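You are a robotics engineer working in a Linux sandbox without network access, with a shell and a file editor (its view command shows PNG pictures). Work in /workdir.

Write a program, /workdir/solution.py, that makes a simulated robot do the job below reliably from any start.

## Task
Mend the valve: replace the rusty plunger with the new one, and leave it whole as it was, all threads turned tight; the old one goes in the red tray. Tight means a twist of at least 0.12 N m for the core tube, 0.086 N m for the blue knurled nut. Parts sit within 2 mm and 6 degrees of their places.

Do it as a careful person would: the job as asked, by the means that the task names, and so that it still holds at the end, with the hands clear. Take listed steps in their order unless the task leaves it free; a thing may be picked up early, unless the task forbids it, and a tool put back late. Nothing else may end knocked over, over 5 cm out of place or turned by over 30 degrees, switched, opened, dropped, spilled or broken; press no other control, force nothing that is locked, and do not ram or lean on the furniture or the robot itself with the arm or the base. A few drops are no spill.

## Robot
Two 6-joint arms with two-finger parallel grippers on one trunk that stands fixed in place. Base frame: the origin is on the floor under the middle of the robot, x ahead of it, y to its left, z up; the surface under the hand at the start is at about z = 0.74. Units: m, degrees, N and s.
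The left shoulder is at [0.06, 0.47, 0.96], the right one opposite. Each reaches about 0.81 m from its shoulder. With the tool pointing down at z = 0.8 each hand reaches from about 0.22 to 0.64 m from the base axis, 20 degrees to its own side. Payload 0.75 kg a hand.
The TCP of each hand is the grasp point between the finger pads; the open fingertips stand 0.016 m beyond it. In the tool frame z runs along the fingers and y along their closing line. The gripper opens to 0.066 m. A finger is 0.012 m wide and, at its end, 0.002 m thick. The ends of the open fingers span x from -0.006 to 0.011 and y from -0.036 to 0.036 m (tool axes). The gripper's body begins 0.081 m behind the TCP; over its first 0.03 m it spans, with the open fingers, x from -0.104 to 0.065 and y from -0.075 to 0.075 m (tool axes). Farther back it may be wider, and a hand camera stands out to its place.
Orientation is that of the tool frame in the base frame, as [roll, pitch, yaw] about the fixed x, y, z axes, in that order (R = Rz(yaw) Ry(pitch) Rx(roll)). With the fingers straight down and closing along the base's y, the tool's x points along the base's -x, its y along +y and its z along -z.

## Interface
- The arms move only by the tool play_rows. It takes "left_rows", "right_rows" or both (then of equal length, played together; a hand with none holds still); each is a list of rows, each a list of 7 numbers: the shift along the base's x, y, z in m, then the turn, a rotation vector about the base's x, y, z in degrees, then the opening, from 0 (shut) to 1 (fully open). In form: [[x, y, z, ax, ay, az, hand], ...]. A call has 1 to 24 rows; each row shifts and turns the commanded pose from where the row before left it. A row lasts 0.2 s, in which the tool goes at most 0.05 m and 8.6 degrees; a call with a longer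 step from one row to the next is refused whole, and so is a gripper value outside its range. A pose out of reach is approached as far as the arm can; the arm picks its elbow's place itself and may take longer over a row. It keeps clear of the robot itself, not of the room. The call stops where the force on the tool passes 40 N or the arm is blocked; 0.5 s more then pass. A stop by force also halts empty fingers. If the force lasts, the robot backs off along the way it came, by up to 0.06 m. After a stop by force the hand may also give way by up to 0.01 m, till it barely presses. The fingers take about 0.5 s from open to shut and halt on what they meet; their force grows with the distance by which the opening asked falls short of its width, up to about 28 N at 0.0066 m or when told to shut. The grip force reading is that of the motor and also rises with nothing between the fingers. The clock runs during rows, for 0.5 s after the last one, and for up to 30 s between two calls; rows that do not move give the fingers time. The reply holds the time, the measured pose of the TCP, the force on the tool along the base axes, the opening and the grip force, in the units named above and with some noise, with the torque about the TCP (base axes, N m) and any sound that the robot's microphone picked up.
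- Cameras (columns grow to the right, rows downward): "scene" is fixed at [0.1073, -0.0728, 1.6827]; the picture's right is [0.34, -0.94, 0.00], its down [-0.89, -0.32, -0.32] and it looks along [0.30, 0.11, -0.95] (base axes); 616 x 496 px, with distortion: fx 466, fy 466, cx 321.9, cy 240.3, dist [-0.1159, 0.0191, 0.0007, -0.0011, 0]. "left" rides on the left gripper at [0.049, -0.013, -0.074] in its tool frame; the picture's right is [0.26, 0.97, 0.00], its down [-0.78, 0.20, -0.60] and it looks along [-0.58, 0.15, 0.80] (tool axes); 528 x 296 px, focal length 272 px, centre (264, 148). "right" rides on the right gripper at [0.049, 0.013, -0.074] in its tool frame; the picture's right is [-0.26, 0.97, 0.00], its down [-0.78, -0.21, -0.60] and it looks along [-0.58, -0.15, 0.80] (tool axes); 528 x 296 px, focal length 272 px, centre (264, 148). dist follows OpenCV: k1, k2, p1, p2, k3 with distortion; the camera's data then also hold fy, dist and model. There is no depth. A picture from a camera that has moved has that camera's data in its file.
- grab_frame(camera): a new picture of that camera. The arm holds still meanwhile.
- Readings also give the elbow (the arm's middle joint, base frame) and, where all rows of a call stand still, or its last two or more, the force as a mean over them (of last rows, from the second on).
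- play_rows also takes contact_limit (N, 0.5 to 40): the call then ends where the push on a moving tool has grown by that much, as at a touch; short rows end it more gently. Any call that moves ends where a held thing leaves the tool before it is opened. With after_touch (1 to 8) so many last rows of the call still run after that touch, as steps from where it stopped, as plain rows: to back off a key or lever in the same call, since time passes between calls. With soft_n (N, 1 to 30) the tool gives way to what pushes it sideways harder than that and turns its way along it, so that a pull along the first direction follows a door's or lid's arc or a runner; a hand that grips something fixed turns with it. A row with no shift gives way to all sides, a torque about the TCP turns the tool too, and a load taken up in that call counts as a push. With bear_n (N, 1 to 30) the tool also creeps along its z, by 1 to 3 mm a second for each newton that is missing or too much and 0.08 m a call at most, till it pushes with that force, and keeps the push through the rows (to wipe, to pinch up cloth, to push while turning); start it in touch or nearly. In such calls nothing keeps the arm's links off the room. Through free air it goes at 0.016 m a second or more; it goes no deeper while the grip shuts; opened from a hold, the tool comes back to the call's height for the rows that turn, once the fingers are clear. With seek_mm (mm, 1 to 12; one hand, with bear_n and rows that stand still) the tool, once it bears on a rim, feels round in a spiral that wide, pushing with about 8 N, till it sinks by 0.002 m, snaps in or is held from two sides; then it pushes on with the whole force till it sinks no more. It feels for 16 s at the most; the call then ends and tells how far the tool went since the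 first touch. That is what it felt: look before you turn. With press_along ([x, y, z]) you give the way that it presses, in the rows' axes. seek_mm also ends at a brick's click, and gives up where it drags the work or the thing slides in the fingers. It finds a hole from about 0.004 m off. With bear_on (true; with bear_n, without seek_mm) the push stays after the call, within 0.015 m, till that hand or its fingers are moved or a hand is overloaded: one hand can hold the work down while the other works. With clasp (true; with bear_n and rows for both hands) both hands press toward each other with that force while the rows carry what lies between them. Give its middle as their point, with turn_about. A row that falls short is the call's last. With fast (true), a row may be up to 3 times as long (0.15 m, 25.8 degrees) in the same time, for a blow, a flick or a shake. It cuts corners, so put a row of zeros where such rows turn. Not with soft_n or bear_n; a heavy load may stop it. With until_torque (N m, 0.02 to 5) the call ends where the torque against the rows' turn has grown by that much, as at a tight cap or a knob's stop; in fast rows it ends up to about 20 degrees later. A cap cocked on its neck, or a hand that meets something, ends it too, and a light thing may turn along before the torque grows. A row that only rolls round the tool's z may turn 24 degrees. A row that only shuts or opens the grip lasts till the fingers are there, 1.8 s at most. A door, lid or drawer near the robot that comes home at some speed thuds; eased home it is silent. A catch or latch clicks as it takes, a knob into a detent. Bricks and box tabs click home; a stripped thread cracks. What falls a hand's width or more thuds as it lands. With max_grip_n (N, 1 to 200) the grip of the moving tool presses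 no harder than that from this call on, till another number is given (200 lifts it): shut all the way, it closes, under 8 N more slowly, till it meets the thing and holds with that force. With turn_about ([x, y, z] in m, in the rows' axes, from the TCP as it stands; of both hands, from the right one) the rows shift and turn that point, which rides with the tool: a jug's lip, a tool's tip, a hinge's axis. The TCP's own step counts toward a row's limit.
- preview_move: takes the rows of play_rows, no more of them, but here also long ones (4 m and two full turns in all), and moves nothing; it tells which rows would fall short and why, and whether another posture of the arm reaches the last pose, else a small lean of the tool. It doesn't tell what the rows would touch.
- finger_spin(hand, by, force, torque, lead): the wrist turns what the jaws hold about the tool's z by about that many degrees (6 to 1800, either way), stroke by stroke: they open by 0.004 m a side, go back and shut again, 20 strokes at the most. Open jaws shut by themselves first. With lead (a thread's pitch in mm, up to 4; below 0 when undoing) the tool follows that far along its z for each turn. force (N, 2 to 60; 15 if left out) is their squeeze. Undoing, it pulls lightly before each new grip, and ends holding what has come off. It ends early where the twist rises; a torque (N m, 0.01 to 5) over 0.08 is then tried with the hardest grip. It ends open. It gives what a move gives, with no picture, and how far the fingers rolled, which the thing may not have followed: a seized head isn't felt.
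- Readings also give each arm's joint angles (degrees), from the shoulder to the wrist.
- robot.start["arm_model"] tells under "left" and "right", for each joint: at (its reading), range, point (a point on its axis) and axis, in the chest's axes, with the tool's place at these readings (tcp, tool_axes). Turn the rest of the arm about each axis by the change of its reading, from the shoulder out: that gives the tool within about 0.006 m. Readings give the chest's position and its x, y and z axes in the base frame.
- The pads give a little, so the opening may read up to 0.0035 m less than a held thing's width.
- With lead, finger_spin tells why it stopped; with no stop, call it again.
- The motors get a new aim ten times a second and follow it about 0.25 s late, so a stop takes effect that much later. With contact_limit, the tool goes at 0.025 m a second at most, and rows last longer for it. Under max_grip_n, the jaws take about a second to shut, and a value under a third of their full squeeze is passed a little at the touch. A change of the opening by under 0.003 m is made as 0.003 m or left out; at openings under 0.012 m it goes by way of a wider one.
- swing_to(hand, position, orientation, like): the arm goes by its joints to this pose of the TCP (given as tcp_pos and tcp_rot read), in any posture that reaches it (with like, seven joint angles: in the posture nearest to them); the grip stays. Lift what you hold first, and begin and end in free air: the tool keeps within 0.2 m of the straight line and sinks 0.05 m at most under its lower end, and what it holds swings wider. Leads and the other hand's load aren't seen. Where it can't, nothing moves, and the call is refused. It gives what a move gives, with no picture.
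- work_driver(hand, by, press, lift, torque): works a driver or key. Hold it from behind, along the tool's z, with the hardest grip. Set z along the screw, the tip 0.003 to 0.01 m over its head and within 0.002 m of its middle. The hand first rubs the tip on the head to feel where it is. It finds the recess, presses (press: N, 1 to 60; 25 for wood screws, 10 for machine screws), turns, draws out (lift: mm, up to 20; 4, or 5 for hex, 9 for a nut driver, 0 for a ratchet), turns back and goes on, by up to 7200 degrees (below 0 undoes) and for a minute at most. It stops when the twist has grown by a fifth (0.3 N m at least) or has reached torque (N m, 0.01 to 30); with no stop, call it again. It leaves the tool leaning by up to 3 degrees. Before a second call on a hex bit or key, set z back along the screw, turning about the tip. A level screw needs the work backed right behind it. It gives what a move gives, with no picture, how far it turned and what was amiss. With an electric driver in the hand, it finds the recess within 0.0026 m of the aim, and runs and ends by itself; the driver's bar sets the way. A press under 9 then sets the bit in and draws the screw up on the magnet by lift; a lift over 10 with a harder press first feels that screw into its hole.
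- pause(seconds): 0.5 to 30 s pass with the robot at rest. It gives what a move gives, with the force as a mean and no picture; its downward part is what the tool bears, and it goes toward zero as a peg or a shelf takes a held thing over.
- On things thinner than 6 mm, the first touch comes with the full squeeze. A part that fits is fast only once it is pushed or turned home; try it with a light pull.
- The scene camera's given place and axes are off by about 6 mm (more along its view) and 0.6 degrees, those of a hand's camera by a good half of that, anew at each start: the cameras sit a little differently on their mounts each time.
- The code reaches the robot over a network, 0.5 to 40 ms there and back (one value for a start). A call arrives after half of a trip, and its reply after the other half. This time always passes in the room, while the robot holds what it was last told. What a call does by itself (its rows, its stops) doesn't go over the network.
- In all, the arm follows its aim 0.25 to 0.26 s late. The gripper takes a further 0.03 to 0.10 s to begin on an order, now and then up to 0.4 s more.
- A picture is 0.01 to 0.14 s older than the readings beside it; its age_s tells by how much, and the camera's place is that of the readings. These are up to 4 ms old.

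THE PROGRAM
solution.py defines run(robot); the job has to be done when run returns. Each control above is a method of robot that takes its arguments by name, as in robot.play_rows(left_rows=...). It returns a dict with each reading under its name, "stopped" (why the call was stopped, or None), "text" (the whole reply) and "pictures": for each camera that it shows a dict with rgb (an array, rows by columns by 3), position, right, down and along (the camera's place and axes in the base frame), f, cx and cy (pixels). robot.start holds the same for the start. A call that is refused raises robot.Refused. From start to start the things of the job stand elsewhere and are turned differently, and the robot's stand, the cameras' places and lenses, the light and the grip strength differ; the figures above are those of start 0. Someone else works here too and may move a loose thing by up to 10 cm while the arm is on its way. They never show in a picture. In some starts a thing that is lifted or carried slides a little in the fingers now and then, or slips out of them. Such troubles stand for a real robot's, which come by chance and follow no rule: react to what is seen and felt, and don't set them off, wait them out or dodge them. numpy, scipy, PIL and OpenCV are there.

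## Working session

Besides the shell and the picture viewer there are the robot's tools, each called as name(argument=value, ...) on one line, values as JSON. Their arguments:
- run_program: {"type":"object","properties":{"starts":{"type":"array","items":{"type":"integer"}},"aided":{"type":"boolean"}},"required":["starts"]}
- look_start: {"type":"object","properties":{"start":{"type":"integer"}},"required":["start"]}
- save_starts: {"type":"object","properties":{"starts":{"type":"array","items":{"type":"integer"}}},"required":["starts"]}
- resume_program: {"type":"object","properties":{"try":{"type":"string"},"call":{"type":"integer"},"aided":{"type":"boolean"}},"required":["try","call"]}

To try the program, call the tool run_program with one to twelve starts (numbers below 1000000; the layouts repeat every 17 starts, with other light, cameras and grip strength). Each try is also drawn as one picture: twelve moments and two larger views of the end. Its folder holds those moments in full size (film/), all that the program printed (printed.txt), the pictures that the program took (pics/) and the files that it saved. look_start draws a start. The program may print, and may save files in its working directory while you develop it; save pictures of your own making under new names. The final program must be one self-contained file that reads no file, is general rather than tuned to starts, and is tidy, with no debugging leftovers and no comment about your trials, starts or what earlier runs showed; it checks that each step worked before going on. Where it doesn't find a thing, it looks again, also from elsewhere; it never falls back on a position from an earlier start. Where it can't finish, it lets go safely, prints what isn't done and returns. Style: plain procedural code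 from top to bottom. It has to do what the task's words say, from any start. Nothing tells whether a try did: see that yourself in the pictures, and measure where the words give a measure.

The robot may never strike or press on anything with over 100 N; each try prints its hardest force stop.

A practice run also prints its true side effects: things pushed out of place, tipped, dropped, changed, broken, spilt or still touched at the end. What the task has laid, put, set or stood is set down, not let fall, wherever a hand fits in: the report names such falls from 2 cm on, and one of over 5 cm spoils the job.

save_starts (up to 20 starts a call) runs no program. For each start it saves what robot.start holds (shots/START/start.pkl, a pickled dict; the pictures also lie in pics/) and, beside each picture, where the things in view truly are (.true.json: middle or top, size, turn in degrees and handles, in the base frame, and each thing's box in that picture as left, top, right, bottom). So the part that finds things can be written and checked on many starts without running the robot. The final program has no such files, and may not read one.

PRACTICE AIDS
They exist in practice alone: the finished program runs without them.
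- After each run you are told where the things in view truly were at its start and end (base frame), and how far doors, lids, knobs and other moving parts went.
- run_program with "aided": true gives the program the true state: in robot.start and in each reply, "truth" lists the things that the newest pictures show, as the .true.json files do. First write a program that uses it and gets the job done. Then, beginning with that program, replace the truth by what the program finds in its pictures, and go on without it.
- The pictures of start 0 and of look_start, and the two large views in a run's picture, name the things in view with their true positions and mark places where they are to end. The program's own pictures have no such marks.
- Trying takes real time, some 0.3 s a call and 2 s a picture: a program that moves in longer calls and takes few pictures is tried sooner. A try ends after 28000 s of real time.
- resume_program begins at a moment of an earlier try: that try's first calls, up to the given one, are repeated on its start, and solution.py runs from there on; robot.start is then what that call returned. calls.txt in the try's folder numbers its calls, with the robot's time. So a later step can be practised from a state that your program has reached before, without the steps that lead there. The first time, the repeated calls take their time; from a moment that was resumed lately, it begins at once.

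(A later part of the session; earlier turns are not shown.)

```bash
cd /workdir; ls; wc -l src/*.py; awk 'length>120' src/*.py; cat build.py
```

```text
an1.py
an2.py
an3.py
b1.py
ba0.pkl
ba0.py
build.py
cal.pkl
cases.pkl
dev.py
devlog.py
drops.py
dv.py
e.py
fing.py
lg.sh
mkcases.py
mkres.py
mont.py
pics
runs
sb.sh
shots
solution.py
src
src_036
src_037
src_046
src_049
src_053
start0
sub.py
t1.py
t10.py
t11.py
t12.py
t13.py
t14.py
t15.py
t16.py
t17.py
t18.py
t19.py
t2.pkl
t2.py
t20.py
t21.py
t22.py
t23.py
t24.py
t25.py
t26.py
t27.py
t28.py
t29.py
t3.py
t30.py
t31.py
t32.py
t33.py
t34.py
t35.py
t36.py
t37.py
t38.py
t39.py
t4.py
t40.py
t41.py
t42.py
t43.py
t44.py
t45.py
t46.py
t47.py
t48.py
t49.py
t5.py
t50.py
t51.py
t52.py
t53.py
t54.py
t55.py
t56.py
t57.py
t58.py
t59.py
t6.py
t60.py
t61.py
t62.py
t63.py
t64.py
t65.py
t66.py
t67.py
t68.py
t69.py
t7.py
t70.py
t71.py
t72.py
t73.py
t74.py
t75.py
t76.py
t77.pkl
t77.py
t8.py
t9.py
tw.py
v
x1.py
x2.py
x3.py
x4.py
x5.py
x6.py
x7.py
x8.py
x9.py
xc.py
  159 src/10_geometry.py
   61 src/15_models.py
  196 src/20_vision.py
  344 src/30_arm.py
  278 src/40_bench.py
  322 src/50_finding.py
  360 src/60_handling.py
  118 src/70_threads.py
  149 src/80_job.py
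 1987 total
import glob,sys
s=''.join(open(f).read() for f in sorted(glob.glob('/workdir/src/[0-8]*.py')))
for f in sys.argv[1:]: s+='\n\n'+open(f).read()
open('/workdir/solution.py','w').write(s.rstrip()+'\n')
```

```bash
cd /workdir; cat src/10_geometry.py src/15_models.py
```

```text
"""Mend the solenoid valve: strip it, bin the rusty plunger, fit the new one and rebuild it.

Lengths are in m and angles in radians unless a name says otherwise. A pose is a 4 x 4 matrix.
"""
from types import SimpleNamespace

import cv2
import numpy as np
from scipy.optimize import least_squares
from scipy.spatial import ConvexHull
from scipy.spatial.transform import Rotation

MM = 0.001
DEG = np.pi / 180
X, Y, Z = np.eye(3)
TABLE = 0.74  # about; the valve's sightings refine it


class Setback(Exception):
    """A step has not worked, and has to be done afresh."""


# ---------------------------------------------------------------- poses

def unit(v):
    return v / np.maximum(np.linalg.norm(v, axis=-1, keepdims=True), 1e-12)


def pose(position=(0, 0, 0), turn=(0, 0, 0)):
    """The pose at a position, turned by a rotation vector or matrix."""
    result = np.eye(4)
    result[:3, :3] = turn if np.ndim(turn) == 2 else cv2.Rodrigues(np.array(turn, float))[0]
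    result[:3, 3] = position
    return result


def inverse(frame):
    return pose(-frame[:3, :3].T @ frame[:3, 3], frame[:3, :3].T)


def place(frame, points):
    return np.asarray(points) @ frame[:3, :3].T + frame[:3, 3]


def nudged(frame, step):
    """The frame shifted by step[:3] and turned about its own origin by step[3:], in outer axes."""
    return pose(frame[:3, 3] + step[:3], pose(turn=step[3:])[:3, :3] @ frame[:3, :3])


def shifted(frame, shift):
    return pose(frame[:3, 3] + shift, frame[:3, :3])


def step_between(start, end):
    """The step that nudges one pose into another."""
    turn = Rotation.from_matrix(end[:3, :3] @ start[:3, :3].T).as_rotvec()
    return np.r_[end[:3, 3] - start[:3, 3], turn]


def heading(vector):
    return np.arctan2(vector[1], vector[0])


def level(angle):
    return np.array([np.cos(angle), np.sin(angle), 0.0])


def wrapped(angle):
    return (angle + np.pi) % (2 * np.pi) - np.pi


# ---------------------------------------------------------------- solids

def polygon(across, sides=32):
    """A regular outline, given by its width across the flats; with many sides, a circle."""
    angles = (np.arange(sides) + 0.5) * 2 * np.pi / sides
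    return np.c_[np.cos(angles), np.sin(angles)] * across / 2 / np.cos(np.pi / sides)


def rectangle(length, width, radius=0.0):
    corners = np.array([[1, 1], [-1, 1], [-1, -1], [1, -1]]) * [length / 2 - radius, width / 2 - radius]
    if not radius:
        return corners
    angles = (np.arange(4)[:, None] + np.linspace(0, 1, 6)) * np.pi / 2
    return (corners[:, None] + radius * np.stack([np.cos(angles), np.sin(angles)], -1)).reshape(-1, 2)


def hull(points):
    """A convex solid that can hide things but has no edges to be fitted."""
    planes = np.unique(ConvexHull(points).equations.round(7), axis=0)
    return SimpleNamespace(corners=np.array(points), planes=planes, backdrop=False)


def prism(outline, bottom, top, frame=np.eye(4), bore=None, rims=(0, 1)):
    """A convex outline drawn out along z, in mm, with the rim of a bore on its ends."""
    outline, ends = np.array(outline) * MM, np.array([bottom, top]) * MM
    solid = hull(place(frame, [[*corner, z] for corner in outline for z in ends]))
    solid.outline, solid.ends, solid.frame, solid.rims = outline, ends, frame, rims
    solid.bore = bore
    return solid


def moved(solids, frame):
    """The solids, as things that hide others, at a pose."""
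    back = inverse(frame)
    return [SimpleNamespace(corners=place(frame, solid.corners), planes=solid.planes @ back, backdrop=solid.backdrop)
            for solid in solids]


def hidden(points, eye, solids, margin):
    """Which points lie behind one of the solids, each grown by the margin."""
    covered = np.zeros(len(points), bool)
    for solid in solids:
        start = solid.planes[:, :3] @ eye + solid.planes[:, 3] - margin
        slope = (points - eye) @ solid.planes[:, :3].T
        crossing = -start / np.where(abs(slope) < 1e-12, 1e-12, slope)
        enter = np.where(slope < 0, crossing, 0).max(1)
        leave = np.where(slope >= 0, crossing, 1).min(1)
        covered |= enter < np.minimum(leave, 1)
    return covered


def rim_samples(outline, spacing):
    """Points along an outline, with its direction and the number of the side at each."""
    sides = np.roll(outline, -1, 0) - outline
    lengths = np.linalg.norm(sides, axis=1)
    count = max(8, int(lengths.sum() / spacing))
    along = (np.arange(count) + 0.5) * lengths.sum() / count
    side = np.searchsorted(np.cumsum(lengths), along)
    part = (along - np.cumsum(lengths)[side]) / lengths[side] + 1
    return outline[side] + sides[side] * part[:, None], unit(sides)[side], side


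def prism_edges(solid, eye, spacing):
    """Points and directions of the edges that a prism turns to the eye."""
    eye = place(inverse(solid.frame), eye)
    sides = unit(np.roll(solid.outline, -1, 0) - solid.outline)
    facing = ((eye[:2] - solid.outline) * np.c_[sides[:, 1], -sides[:, 0]]).sum(1) > 0
    points, directions = [np.zeros((0, 3))], [np.zeros((0, 3))]
    for end in solid.rims:
        z = solid.ends[end]
        face_seen = (eye[2] > z) == bool(end)
        rim, tangent, side = rim_samples(solid.outline, spacing)
        rims = [(rim[facing[side] | face_seen], tangent[facing[side] | face_seen])]
        if face_seen and solid.bore is not None:
            rims.append(rim_samples(polygon(solid.bore * MM), spacing)[:2])
        for rim, tangent in rims:
            points.append(np.c_[rim, np.full(len(rim), z)])
            directions.append(np.c_[tangent, np.zeros(len(rim))])
    sharp = (sides * np.roll(sides, 1, 0)).sum(1) < 0.8
    before = np.roll(facing, 1)
    count = max(1, int(np.ptp(solid.ends) / spacing))
    heights = solid.ends[0] + (np.arange(count) + 0.5) * np.ptp(solid.ends) / count
    for corner in solid.outline[(facing != before) | (sharp & facing)]:
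        points.append(np.c_[np.tile(corner, (count, 1)), heights])
        directions.append(np.tile(Z, (count, 1)))
    return place(solid.frame, np.concatenate(points)), np.concatenate(directions) @ solid.frame[:3, :3].T


# ---------------------------------------------------------------- the parts, each with its origin under its axis

def port(side):
    frame = pose([0, 0, 30.5 * MM], Y * side * np.pi / 2)
    return [prism(polygon(26, 6), 25, 38, frame, rims=[0]), prism(polygon(30, 6), 38, 54, frame),
            prism(polygon(22), 54, 60, frame)]


def backdrop(solids):
    """Mark solids as ones that other things may rest on and show against."""
    for solid in solids:
        solid.backdrop = True
    return solids


def tray():
    """The tray's outlines, which are solid only in its floor, and its four walls."""
    outlines = [prism(rectangle(100, 76, 10), 0, 24), prism(rectangle(94, 70, 7), 23.8, 24, rims=[1])]
    for outline in outlines:
        outline.planes = prism(rectangle(98, 74, 10), 0, 4).planes
    walls = [rectangle(2.5, 62) + [side * 48.5, 0] for side in (1, -1)]
    walls += [rectangle(86, 2.5) + [0, side * 36.5] for side in (1, -1)]
    return backdrop(outlines + [hull(prism(wall, 0, 23.5).corners) for wall in walls])


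PLATE = backdrop([prism(rectangle(140, 80), 0, 7.5)])
BODY = ([prism(rectangle(50, 46, 6), 8, 62, bore=27.5)] + PLATE + port(1) + port(-1)
        + [prism(polygon(8.5), 8, 10.7, pose([x * MM, y * MM, 0]), rims=[1]) for x in (-59, 59) for y in (-29, 29)])
NUT = [prism(polygon(28), 2.4, 12.2), prism(polygon(26.5), 12.2, 13.1, bore=10.3, rims=[1]),
       prism(polygon(19.9), 0, 2.4, bore=11.3, rims=[0])]
COIL = [prism(rectangle(38.5, 38.5, 7), 0, 39, bore=19), prism(rectangle(7, 26) + [22.5, 0], 7.5, 34),
        prism(rectangle(24, 23) + [0, 20], 19.2, 19.3, pose(turn=X * np.pi / 2), rims=[1])]  # body, connector, label
TUBE = [prism(polygon(17.6), 18, 56), prism(polygon(9.8), 56, 66.7, rims=[1]), prism(polygon(36, 6), 7, 18),
        prism(polygon(26), 0, 6.8, rims=[0])]
SPRING = [prism(polygon(12.1), 0, 16, bore=9.2)]
PLUNGER = [prism(polygon(13.5), 11.4, 37.7), prism(polygon(8.6), 37.8, 44.6, rims=[1]), prism(polygon(13.5), 0, 11.4)]
TRAY = tray()
HOLDER = [prism(rectangle(48, 48), 0, 4), prism(polygon(27), 4, 19, bore=14.5)]
PLATFORM = hull([[x, y, z] for x in (-0.2, 0.185) for y in (-0.62, 0.62) for z in (0.78, 0.85)])  # the arms' own base


def stacked(solids, frame):
    """The solids of a part as they sit at a pose in another part's frame."""
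    return [prism(s.outline / MM, *(s.ends / MM), frame @ s.frame, s.bore, s.rims) for s in solids]


def finger(side, opening, shape=(3.6, 5.0, 0.35, 0.095, 0.2, 0.45, 0.0)):
    """One finger in the tool's frame, with the three edges of its outline round the tip."""
    middle, half, far_x, far_y, near_x, near_y, thick = shape
    flip, out = np.array([1, side, 1]) * MM, np.array([0, opening / 2 / MM, 0])
    far, near = np.array([middle - half, 0, 16]), np.array([middle + half, thick, 16])
    up_far, up_near = np.array([-far_x, far_y, -1]), np.array([near_x, near_y, -1])
    solid = hull((np.array([far, near, near + [0, 0.5, 0], far + 75 * up_far, far + 75 * up_far + [0, 22, 0],
                            near + 75 * up_near, near + 75 * up_near * [1, 0.2, 1]]) + out) * flip)
    lines = [(far + 3 * up_far, far + 36 * up_far, 18), (near + 2 * up_near, near + 24 * up_near, 18),
             (0.8 * far + 0.2 * near, 0.2 * far + 0.8 * near, 8)]
    solid.wires = (np.concatenate([(np.linspace(a, b, n) + out) * flip for a, b, n in lines]),
                   np.concatenate([np.tile(unit((b - a) * flip), (n, 1)) for a, b, n in lines]))
    return solid
```

```bash
cd /workdir; python build.py; cat src/20_vision.py
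```

```text
# ---------------------------------------------------------------- fitting solids to pictures

EDGE_STEP = 14.0  # the step in colour that counts as half an edge


def project(view, points):
    """Pixel positions of points; those behind the camera land far outside the picture."""
    local = place(inverse(view.camera), points)
    flat = local[..., :2] / np.maximum(local[..., 2:], 1e-3)
    return flat * view.focal + view.centre


def sight_lines(view, pixels):
    flat = (np.asarray(pixels, float) - view.centre) / view.focal
    return unit(np.concatenate([flat, np.ones_like(flat[..., :1])], -1) @ view.camera[:3, :3].T)


def on_plane(view, pixels, height):
    """Where the sight lines of pixels meet a level plane."""
    lines, eye = sight_lines(view, pixels), view.camera[:3, 3]
    return eye + lines * (height - eye[2]) / np.minimum(lines[..., 2:], -1e-3)


def pixel_scale(view, point):
    """Pixels for each metre at a point."""
    return view.focal / np.linalg.norm(point - view.camera[:3, 3])


def in_picture(view, pixels, border=3):
    size = np.array(view.image.shape[1::-1])
    return np.all((pixels >= border) & (pixels <= size - 1 - border), axis=-1)


def sample(image, pixels):
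    """The image at a two-dimensional array of pixel positions."""
    return cv2.remap(image, pixels.astype(np.float32), None, cv2.INTER_LINEAR, borderMode=cv2.BORDER_REPLICATE)


def visible_edges(view, solids, frame, spacing_px=4):
    """Edge points of a model that show in a view: in the model's frame, as pixels, and their pixel normals."""
    eye = place(inverse(frame), view.camera[:3, 3])
    spacing = spacing_px * np.linalg.norm(eye - solids[0].corners.mean(0)) / view.focal
    edges = [prism_edges(solid, eye, spacing) for solid in solids if hasattr(solid, "outline")]
    edges += [solid.wires for solid in solids if hasattr(solid, "wires")]
    points, directions = (np.concatenate(part) for part in zip(*edges))
    pixels = project(view, place(frame, points))
    tangent = unit(project(view, place(frame, points + 1e-4 * directions)) - pixels)
    seen = in_picture(view, pixels) & ~hidden(points, eye, solids, -0.2 * MM)
    seen &= ~hidden(place(frame, points), view.camera[:3, 3], view.blockers, 0.4 * MM)
    return points[seen], pixels[seen], np.c_[-tangent[:, 1], tangent[:, 0]][seen]


def edge_peaks(view, pixels, normals, reach):
    """Offsets and strengths (0 to 1) of the colour edges that cross each normal."""
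    offsets = np.arange(-reach - 1.5, reach + 1.6, 0.5)
    lines = pixels[:, None] + normals[:, None] * offsets[:, None]
    aside = np.c_[normals[:, 1], -normals[:, 0]][:, None]
    profile = sum(sample(view.image, lines + k * aside) for k in (-1, 0, 1)) / 3
    slope = np.linalg.norm(profile[:, 3:] - profile[:, :-3], axis=2)
    left, middle, right = slope[:, :-2], slope[:, 1:-1], slope[:, 2:]
    fine = 0.25 * (left - right) / np.minimum(left - 2 * middle + right, -1e-6)
    strength = np.where((middle > left) & (middle >= right), middle ** 2 / (middle ** 2 + EDGE_STEP ** 2), 0)
    return offsets[2:-3] + 0.25 + np.clip(fine, -0.5, 0.5), strength


def pixel_rates(view, points, normals, origin):
    """How each point's pixel moves along its normal with a step of the model about its origin."""
    local = place(inverse(view.camera), points)
    rate = np.c_[normals, -(normals * local[:, :2]).sum(1) / local[:, 2]] * view.focal / local[:, 2:]
    rate = rate @ view.camera[:3, :3].T
    return np.c_[rate, np.cross(points - origin, rate)]


def fit(views, solids, frame, spread, reach=4.0):
    """Draw a model onto the edges in the views, from a first pose that may be off by the spread (six numbers).

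    Gives the pose, the share of the edges that were found, and the information matrix of the pose.
    """
    first, prior = frame, np.diag(1 / np.square(spread))
    for width in np.geomspace(reach, 0.7, 7):
        information, pull, found = np.zeros((6, 6)), np.zeros(6), [np.zeros(0)]
        for view in views:
            points, pixels, normals = visible_edges(view, solids, frame)
            if len(points) < 4:
                continue
            offsets, strength = edge_peaks(view, pixels, normals, 2.5 * width)
            weights = strength * np.exp(-0.5 * (offsets / width) ** 2)
            total = weights.sum(1)
            trust = total / (total + 0.25) / (1 + width ** 2)
            rates = pixel_rates(view, place(frame, points), normals, frame[:3, 3])
            information += (rates.T * trust) @ rates
            pull += rates.T @ (trust * (weights * offsets).sum(1) / np.maximum(total, 1e-9))
            found.append(weights.max(1))
        frame = nudged(frame, 1.3 * np.linalg.solve(information + prior, pull - prior @ step_between(first, frame)))
    found = np.concatenate(found)
    return SimpleNamespace(pose=frame, score=found.sum() / max(len(found), 40), information=information,
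                           count=len(found))


def edge_maps(view):
    """For eight directions, how strongly the picture has an edge across that direction near each pixel."""
    if view.maps is None:
        smooth = cv2.GaussianBlur(view.image, (0, 0), 0.8)
        across, down = (cv2.Sobel(smooth, -1, *order) / 4 for order in ((1, 0), (0, 1)))
        slopes = [np.linalg.norm(across * np.cos(a) + down * np.sin(a), axis=2) for a in np.arange(8) * np.pi / 8]
        maps = [np.maximum(slopes[k] - 1.5 * slopes[(k + 4) % 8], 0) for k in range(8)]
        view.maps = np.array([cv2.GaussianBlur(m ** 2 / (m ** 2 + EDGE_STEP ** 2), (0, 0), 1.2) for m in maps],
                             np.float32)
    return view.maps


def shift_scores(view, solids, frame, reach):
    """Slide a model's edges over the picture by up to some pixels each way: the score of each shift.

    A thing that mirrors shows false edges, and the table in its sides; there its top is laid over the view's glint too.
    """
    _, pixels, normals = visible_edges(view, solids, frame)
    maps = np.pad(edge_maps(view), ((0, 0), (reach, reach), (reach, reach)))
    bins = np.round(np.arctan2(normals[:, 1], normals[:, 0]) / (np.pi / 8)).astype(int) % 8
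    size = 2 * reach + 1
    total = np.zeros((size, size))
    for k, (column, row) in zip(bins, np.round(pixels).astype(int)):
        total += maps[k, row:row + size, column:column + size] / max(len(pixels), 20)
    if view.glint is not None:
        corners = place(frame, np.concatenate([solid.corners for solid in solids]))
        top = silhouette(view, [SimpleNamespace(corners=corners[corners[:, 2] > corners[:, 2].max() - 8 * MM])])
        glint = np.pad(view.glint.astype(np.float32), reach, constant_values=0.3)
        total += 0.8 * cv2.matchTemplate(glint, top.astype(np.float32), cv2.TM_CCORR) / (top.sum() + 1)
    return total


def search(view, solids, frames, reach, slide_level=False):
    """Each of the poses, slid across the view to where it suits best: (score, pose) pairs, the best first."""
    results = []
    for frame in frames:
        scores = shift_scores(view, solids, frame, reach)
        shift = np.array(np.unravel_index(scores.argmax(), scores.shape))[::-1] - reach
        middle = place(frame, solids[0].corners.mean(0))
        pixel, eye = project(view, middle) + shift, view.camera[:3, 3]
        if slide_level:
            there = on_plane(view, pixel, middle[2])
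        else:
            there = eye + sight_lines(view, pixel) * np.linalg.norm(middle - eye)
        results.append((scores.max(), shifted(frame, there - middle)))
    return sorted(results, key=lambda result: -result[0])


def search_jointly(views, solids, frames, offsets, reach=50):
    """Each of the poses, shifted by the offset that best suits all views: (score, pose) pairs, the best first."""
    results = []
    for frame in frames:
        middle = place(frame, solids[0].corners.mean(0))
        scores = sum(sample(shift_scores(view, solids, frame, reach),
                            project(view, middle + offsets[None]) - project(view, middle) + reach) for view in views)
        results.append((scores.max(), shifted(frame, offsets[scores.argmax()])))
    return sorted(results, key=lambda result: -result[0])


def match(view, solids, frames, reach, spread, slide_level=True):
    """Search from several poses and fit the most promising: the best fit."""
    guesses = [frame for _, frame in search(view, solids, frames, reach, slide_level)[:3]]
    rough = max((fit([view], solids, guess, spread, 5) for guess in guesses), key=lambda found: found.score)
    return fit([view], solids, rough.pose, np.array(spread) / 2, 2.5)


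def colours(view):
    """For each pixel, as logarithms: red and blue against green, lightness, and lightness against the surroundings."""
    if view.colours is None:
        red, green, blue = np.moveaxis(np.log(cv2.GaussianBlur(view.image, (0, 0), 1.0) + 8), 2, 0)
        around = np.log(cv2.medianBlur(view.image[..., 1].astype(np.uint8), 31) + np.float32(8))
        view.colours = np.dstack([red - green, blue - green, green, green - around])
    return view.colours


def filled_red(image):
    """The picture's redness with narrow gaps filled, which leaves a spring's outline without its many turns."""
    disc = cv2.getStructuringElement(cv2.MORPH_ELLIPSE, (9, 9))
    return np.dstack([cv2.morphologyEx(image[..., 0] - image[..., 1], cv2.MORPH_CLOSE, disc)] * 3)


def silhouette(view, solids, grow=0):
    """The pixels that placed solids cover, grown by some pixels."""
    mask = np.zeros(view.image.shape[:2], np.uint8)
    for solid in solids:
        if (place(inverse(view.camera), solid.corners)[:, 2] > 2 * MM).all():
            outline = np.clip(project(view, solid.corners), -5000, 5000).round().astype(np.int32)
            cv2.fillConvexPoly(mask, cv2.convexHull(outline), 1)
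    return cv2.dilate(mask, np.ones((2 * grow + 1, 2 * grow + 1))) > 0


def patches(mask, gap):
    """The areas and middles of a mask's patches, rid of specks and joined over gaps, the largest first."""
    mask = cv2.morphologyEx(mask.astype(np.uint8), cv2.MORPH_OPEN, np.ones((3, 3)))
    mask = cv2.morphologyEx(mask, cv2.MORPH_CLOSE, np.ones((gap, gap)))
    _, _, stats, middles = cv2.connectedComponentsWithStats(mask)
    return sorted(zip(stats[1:, cv2.CC_STAT_AREA], middles[1:]), key=lambda patch: -patch[0])
```

```bash
cd /workdir; cat src/30_arm.py
```

```text
# ---------------------------------------------------------------- the arms

JOINTS = [0, 1, 3, 4, 5, 6]
FULL_OPENING = 0.066
WRIST = 0.2  # from the TCP back to where the wrist's axes meet
REACH = 0.587  # from the shoulder to the wrist, with the elbow well bent
FULL_REACH = 0.591  # and with it as straight as it can be while the hand is still steady
STICKING = np.array([0.33, 0.62, 0.55, 0.12, 0.15, 0.25]) * DEG  # how far friction lets each joint trail its aim
SAG = np.array([0, -0.9, -0.65, 0, 0, 0]) * DEG  # and how far the arm's weight does


def new_arm(robot, hand):
    start = robot.start
    model = start["arm_model"][hand]
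    chest = pose(start["chest position"], np.array(start["chest axes"]).T)
    arm = SimpleNamespace(
        robot=robot, hand=hand, zero=np.radians(model["at"])[JOINTS], limits=np.radians(model["range"])[JOINTS],
        axes=unit(np.array(model["axis"])[JOINTS] @ chest[:3, :3].T),
        points=place(chest, np.array(model["point"])[JOINTS]),
        rest=chest @ pose(model["tcp"], Rotation.from_matrix(np.array(model["tool_axes"]).T).as_matrix()),
        errors=np.zeros(6), grip=1.0, fingers_mount=None)
    note(arm, start)
    arm.aim = arm.joints + SAG
    arm.mount = arm.given_mount = inverse(arm.read) @ camera_pose(start["pictures"][hand])
    return arm


def forward(arm, joints):
    """The tool's pose at joint angles, and its rates of shift and turn with each joint."""
    frame, axes, points = np.eye(4), [], []
    for axis, point, angle in zip(arm.axes, arm.points, joints - arm.zero):
        axes.append(frame[:3, :3] @ axis)
        points.append(place(frame, point))
        turn = cv2.Rodrigues(axis * angle)[0]
        frame = frame @ pose(point - turn @ point, turn)
    tool = frame @ arm.rest
    return tool, np.r_[np.cross(axes, tool[:3, 3] - np.array(points)).T, np.array(axes).T]


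def backward(arm, tool, joints):
    """Joint angles near the given ones that bring the tool to a pose, and by how far they miss it."""
    weight = np.array([1, 1, 1, 0.2, 0.2, 0.2])
    for _ in range(40):
        there, rates = forward(arm, joints)
        miss, rates = step_between(there, tool) * weight, rates * weight[:, None]
        if np.linalg.norm(miss) < 1e-5:
            break
        step = np.linalg.solve(rates.T @ rates + (1e-6 + 0.1 * miss @ miss) * np.eye(6), rates.T @ miss)
        joints = np.clip(joints + step, *arm.limits.T)
    return joints, np.linalg.norm(miss)


def true_tool(arm, joints, read, errors):
    return forward(arm, joints + errors)[0] @ inverse(forward(arm, joints)[0]) @ read


def note(arm, reply):
    """Take in the readings of a reply."""
    hand = arm.hand
    turn = Rotation.from_euler("xyz", reply[hand + "_tcp_rot"], degrees=True).as_matrix()
    arm.reply, arm.read = reply, pose(reply[hand + "_tcp_pos"], turn)
    arm.joints = backward(arm, arm.read, np.radians(reply[hand + "_joint angles"])[JOINTS])[0]
    arm.tool = true_tool(arm, arm.joints, arm.read, arm.errors)
    arm.opening = reply[hand + "_opening"]
    return reply


def drive(arm, aims, still=1, turn_limit=8.5 * DEG, **options):
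    """Take the motors' aim through a list of joint angles, then let the arm come to rest."""
    poses = [forward(arm, joints)[0] for joints in [arm.aim, *aims]]
    steps = []
    for step in (step_between(*pair) for pair in zip(poses, poses[1:])):
        parts = int(max(np.linalg.norm(step[:3]) / 0.045, np.linalg.norm(step[3:]) / turn_limit)) + 1
        steps += [step / parts] * parts
    steps += [np.zeros(6)] * still
    rows = [[*step[:3], *np.degrees(step[3:]), arm.grip] for step in steps]
    for first in range(0, len(rows), 24):
        reply = note(arm, arm.robot.play_rows(**{arm.hand + "_rows": rows[first:first + 24]}, **options))
        if reply["stopped"]:
            arm.aim = arm.joints
            raise Setback(reply["stopped"])
    arm.aim = [arm.aim, *aims][-1]
    return reply


def lag(arm):
    """How far each joint's aim is ahead of it, beyond what the arm's weight asks."""
    return arm.aim - SAG - arm.joints


def learn_aim(arm):
    """The robot doesn't tell the motors' aim, whose place drifts. In free air it can't lead the joints by much."""
    rates = np.linalg.inv(forward(arm, arm.aim)[1]) * np.repeat([3 * MM, 0.07 * DEG], 3)
    most = np.maximum(STICKING, 0.22 * DEG)
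    gain = rates @ rates.T @ np.linalg.inv(rates @ rates.T + np.diag(most ** 2))
    for _ in range(6):
        arm.aim = arm.aim - gain @ (lag(arm) - np.clip(lag(arm), -most, most))


def led(ahead, change):
    """The lead that gets joints over their friction when they are to move by a change."""
    way = np.sign(change)
    return ahead + way * np.clip(0.85 * STICKING - way * ahead, 0, 3 * abs(change))


def nudge(arm, aim):
    """Make a small change of aim. The robot ignores such a change unless it comes with a larger one: a twist."""
    return drive(arm, [aim + np.eye(6)[5] * 6 * DEG * np.sign(-aim[5] or 1), aim])


def stretch(arm, tool):
    """How far the wrist is from the shoulder."""
    return np.linalg.norm(place(tool, -Z * WRIST) - arm.points[1])


def in_reach(arm, tool, point=np.zeros(3), reach=REACH):
    """The pose, leaned outward about a point of the tool just so far that the wrist is within reach."""
    pivot = place(tool, point)
    axis = np.cross(level(heading(pivot - arm.points[1])), Z)
    leans = np.arange(0, 50, 0.1)[:, None] * DEG
    wrists = pivot + Rotation.from_rotvec(axis * leans).apply(place(tool, -Z * WRIST) - pivot)
    enough = np.r_[np.linalg.norm(wrists[:-1] - arm.points[1], axis=1) <= reach, True]
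    return pose(pivot, axis * leans[enough.argmax()]) @ pose(-pivot) @ tool


def posture(arm, tool):
    """The joint angles that give a true pose of the tool, and by how far they miss it."""
    joints = arm.joints + arm.errors
    for _ in range(2):
        sideways = forward(arm, joints)[0][:3, :3].T @ tool[:3, 0]
        joints[5] = wrapped(joints[5] - heading(sideways))
        joints, miss = backward(arm, tool, joints)
    return joints, miss


def move(arm, tool, speed=0.03, still=1, free=True):
    """Go straight to a true pose of the tool, through free air or not; the speed is the way for each row."""
    joints, ahead, aims = arm.joints + arm.errors, lag(arm), []
    first, spin = joints[5], posture(arm, tool)[0][5] - joints[5]
    unspun = tool @ pose(turn=Z * spin)
    step = step_between(arm.tool, unspun)
    count = int(max(np.linalg.norm(step[:3]) / speed, (np.linalg.norm(step[3:]) + abs(spin)) / (6 * DEG))) + 1
    for share in np.arange(1, count + 1) / count:
        before, waypoint = joints, in_reach(arm, nudged(arm.tool, step * share), reach=FULL_REACH + 2 * MM)
        joints = backward(arm, waypoint, np.r_[joints[:5], first])[0]
        joints[5] = first + spin * share
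        ahead = led(ahead, joints - before)
        aims.append(joints - arm.errors + SAG + ahead)
    small = np.linalg.norm(step[:3]) < 3 * MM and count == 1
    if small:
        nudge(arm, aims[0])
    else:
        drive(arm, aims, still)
    if free:
        learn_aim(arm)


def wrist_swing(arm, tool, point, sideways=True):
    """The change of the wrist's joints, which hardly stick, that sets the tool's heading and a point of it right."""
    rates = forward(arm, arm.joints + arm.errors)[1][:, 3:]
    lever = arm.tool[:3, :3] @ point
    across = (rates[:3] + np.cross(rates[3:].T, lever).T)[:2]
    miss = np.r_[(place(tool, point) - place(arm.tool, point))[:2] * sideways, 0.2 * step_between(arm.tool, tool)[5]]
    return np.r_[0, 0, 0, np.linalg.lstsq(np.r_[across, 0.2 * rates[5:]], miss, rcond=0.05)[0]]


def settle(arm, tool, point=np.zeros(3), within=0.5 * MM, height=1.0 * MM, tries=14):
    """Move to a pose and correct until a point of the tool is at its place."""
    for _ in range(tries):
        miss = place(tool, point) - place(arm.tool, point)
        sideways, turn = np.linalg.norm(miss[:2]), np.linalg.norm(step_between(arm.tool, tool)[3:])
        if np.linalg.norm(force(arm)) > 22:
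            break
        if sideways > 4 * MM or turn > 1.5 * DEG:
            move(arm, tool)
        elif abs(miss[2]) > height:
            change = np.eye(6)[1] * miss[2] / forward(arm, arm.joints)[1][2, 1]  # the shoulder alone
            nudge(arm, arm.joints + SAG + led(lag(arm), change) + change + wrist_swing(arm, tool, point))
            learn_aim(arm)
        elif sideways > within:
            nudge(arm, arm.aim + wrist_swing(arm, tool, point))
        else:
            return True
    return False


def force(arm):
    """The force on the tool, friction included."""
    return np.array(arm.reply[arm.hand + "_contact_force"])


def creep(arm, tool, point, rise, went, steer=True):
    """Go a small step up or down, while the wrist keeps a point of the tool in line with its place at a pose.

    Takes how far the joints went in the step before, and gives how far in this one.
    """
    joints, pivot = arm.joints + arm.errors, place(arm.tool, point)
    alongside = in_reach(arm, shifted(tool, Z * (pivot - place(tool, point))), point, FULL_REACH)
    tilt = step_between(arm.tool, alongside)[3:] * [1, 1, 0]
    righting = unit(tilt) * np.clip(np.linalg.norm(tilt) - 0.8 * DEG, 0, 0.4 * DEG)
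    change = backward(arm, pose(pivot + Z * rise, righting) @ pose(-pivot) @ arm.tool, joints)[0] - joints
    ahead = np.where(went * change > 0.3 * change ** 2, lag(arm), led(lag(arm), change))  # no lead once under way
    ahead[3:] = np.clip(lag(arm)[3:], -0.4 * DEG, 0.4 * DEG)  # the wrist gives way to a bore
    nudge(arm, arm.joints + SAG + ahead + change + 0.8 * wrist_swing(arm, tool, point, steer))
    return arm.joints + arm.errors - joints


def lower(arm, tool, point=np.zeros(3), careful=0.0, guided=0.0, press=4.0):
    """Lower the tool to a pose, a point of it kept over its place, until it is there or something bears it.

    From `careful` above the pose it goes in fine steps; from `guided` above it, a bore steers it and may rub.
    Gives how far above the pose it has stopped.
    """
    free, borne, went = [], 0, np.zeros(6)
    for _ in range(70):
        *aside, gap = place(arm.tool, point) - place(tool, point)
        if gap < 0.5 * MM or borne >= 2 or free and np.linalg.norm(force(arm)) > 20:
            break
        drop = np.clip((gap - careful) / 2, 1.2 * MM, 6 * MM) if gap > guided else np.clip(gap / 4, 1.2 * MM, 3 * MM)
        if np.linalg.norm(aside) > 0.9 * MM and guided < gap < careful + 3 * MM and not borne:
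            drop *= 0.3
        went = creep(arm, tool, point, -min(gap, drop), went, gap > guided)
        if gap > careful or len(free) < 2:
            free.append(force(arm))
        bearing = force(arm)[2] - min(np.median(free[-5:], axis=0)[2], free[0][2] + 3)
        borne = borne + 1 if bearing > press * (1.6 if gap < guided else 1) else 0
    return gap


def draw_up(arm, start, point, height):
    """Raise the tool to a height over a pose, a point of it kept over its place."""
    went = np.zeros(6)
    for _ in range(int(height / MM)):
        if arm.tool[2, 3] < start[2, 3] + height:
            went = creep(arm, start, point, 3 * MM, went)


def roll(arm, angle, rise=0.0, rate=20 * DEG, **options):
    """Turn the last joint alone, anticlockwise as seen from above, while the tool rises."""
    count = int(abs(angle) / rate) + 1
    risen = backward(arm, shifted(forward(arm, arm.aim)[0], Z * rise), arm.aim)[0] - arm.aim
    return drive(arm, [arm.aim + (risen + np.eye(6)[5] * angle) * k / count for k in range(1, count + 1)],
                 turn_limit=23 * DEG, **options)


def set_jaws(arm, width, **options):
    arm.grip = float(np.clip(width / FULL_OPENING, 0, 1))
    return drive(arm, [], 2, **options)


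def let_go(arm, width):
    """Take the strain off the arm, so that it stays where it is, and open the jaws."""
    nudge(arm, arm.joints + SAG)
    set_jaws(arm, width)


def pointing(position, yaw, lean=0.0):
    """A tool pose with the camera looking along the yaw and the fingers leaning that way from straight down."""
    return pose(position, Z * yaw) @ pose(turn=Y * (np.pi - lean))


# ---------------------------------------------------------------- the hand cameras

def camera_pose(picture):
    axes = np.c_[picture["right"], picture["down"], picture["along"]]
    return pose(picture["position"], Rotation.from_matrix(axes).as_matrix())


def fingers(opening):
    return [finger(1, opening), finger(-1, opening)]


def placed(arm, view):
    """Put a view's camera where it truly was, by all that is known of the arm."""
    view.tool = true_tool(arm, view.joints, view.read, arm.errors)
    view.camera = view.tool @ arm.mount
    view.blockers = view.fingers = moved(fingers(view.opening), view.tool)
    return view


def look(arm):
    """A picture from the hand's camera."""
    picture = arm.robot.grab_frame(camera=arm.hand)["pictures"][arm.hand]
    arm.read = camera_pose(picture) @ inverse(arm.given_mount)
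    arm.joints = backward(arm, arm.read, arm.joints)[0]
    arm.tool = true_tool(arm, arm.joints, arm.read, arm.errors)
    return placed(arm, SimpleNamespace(
        image=picture["rgb"].astype(np.float32), focal=picture["f"], maps=None, colours=None, glint=None,
        centre=np.array([picture["cx"], picture["cy"]]) - 0.5, joints=arm.joints, read=arm.read, opening=arm.opening))


def eyeing(arm, point, yaw, distance):
    """A pose within reach from which the camera sees a point between the fingertips."""
    tool = pointing([0, 0, 0], yaw)
    seen = place(arm.mount, unit(np.array([0, -0.13, 1])) * distance)
    return in_reach(arm, shifted(tool, point - place(tool, seen)), seen)


def find_mount(arm, views):
    """Find how the camera sits on the hand from the outline of the open fingers, which is the same in all views.

    Their mean is dimmed, so that the faint edges between the fingers' facets count for little.
    """
    given = arm.given_mount
    local = SimpleNamespace(**{**vars(views[0]), "camera": given, "blockers": [], "maps": None,
                               "image": np.mean([view.image for view in views], axis=0) / 4})
    model, offsets = fingers(arm.opening), box_points((-6, 6), (-6, 6), (0, 0), spacing=6)
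    frames = [pose(given[:3, :3] @ (offset + Z * depth * MM)) for offset in offsets for depth in range(-20, 21, 2)]
    found = max((fit([local], model, guess, [4 * MM] * 3 + [0.3 * DEG] * 3, 3)
                 for _, guess in search(local, model, frames, 30)[:20]), key=lambda found: found.score)
    if found.score > 0.55:
        arm.mount = arm.fingers_mount = inverse(found.pose) @ given


def sighting(view, found):
    """Where a picture showed the valve, in the camera's own frame, and how surely."""
    turn = np.kron(np.eye(2), view.camera[:3, :3])
    spread = 0.3 * np.linalg.inv(found.information + np.eye(6)) + np.diag([0.15 * MM] * 3 + [0.06 * DEG] * 3) ** 2
    return SimpleNamespace(view=view, valve=inverse(view.camera) @ found.pose,
                           weight=np.linalg.inv(np.linalg.cholesky(turn.T @ spread @ turn)))


def calibrate(arm, sightings, valve):
    """Work out the errors of the joints and of the camera's mount from sightings of the valve. Gives its pose."""
    prior = np.r_[[1 * DEG] * 3, [2.5 * DEG] * 3, [0.3 * MM] * 3, [0.25 * DEG] * 3, 0.05, 0.05, 2 * MM, 0.2]

    def unpack(values):
        errors, mount, (x, y, z, yaw) = np.split(values * prior, [6, 12])
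        there = pose([valve[0, 3] + x, valve[1, 3] + y, TABLE + z], Z * (heading(valve[:3, 0]) + yaw))
        return errors, nudged(pose(), mount) @ arm.fingers_mount, there

    def misses(values):
        errors, mount, there = unpack(values)
        rows = []
        for seen in sightings:
            camera = true_tool(arm, seen.view.joints, seen.view.read, errors) @ mount
            rows.append(seen.weight @ step_between(seen.valve, inverse(camera) @ there))
        rows = np.concatenate(rows)
        return np.r_[values, rows / (1 + rows ** 2 / 16) ** 0.25]

    first = np.r_[arm.errors / prior[:6], np.zeros(10)]
    arm.errors, arm.mount, valve = unpack(least_squares(misses, first, xtol=1e-3, ftol=1e-4).x)
    note(arm, arm.reply)
    return valve
```

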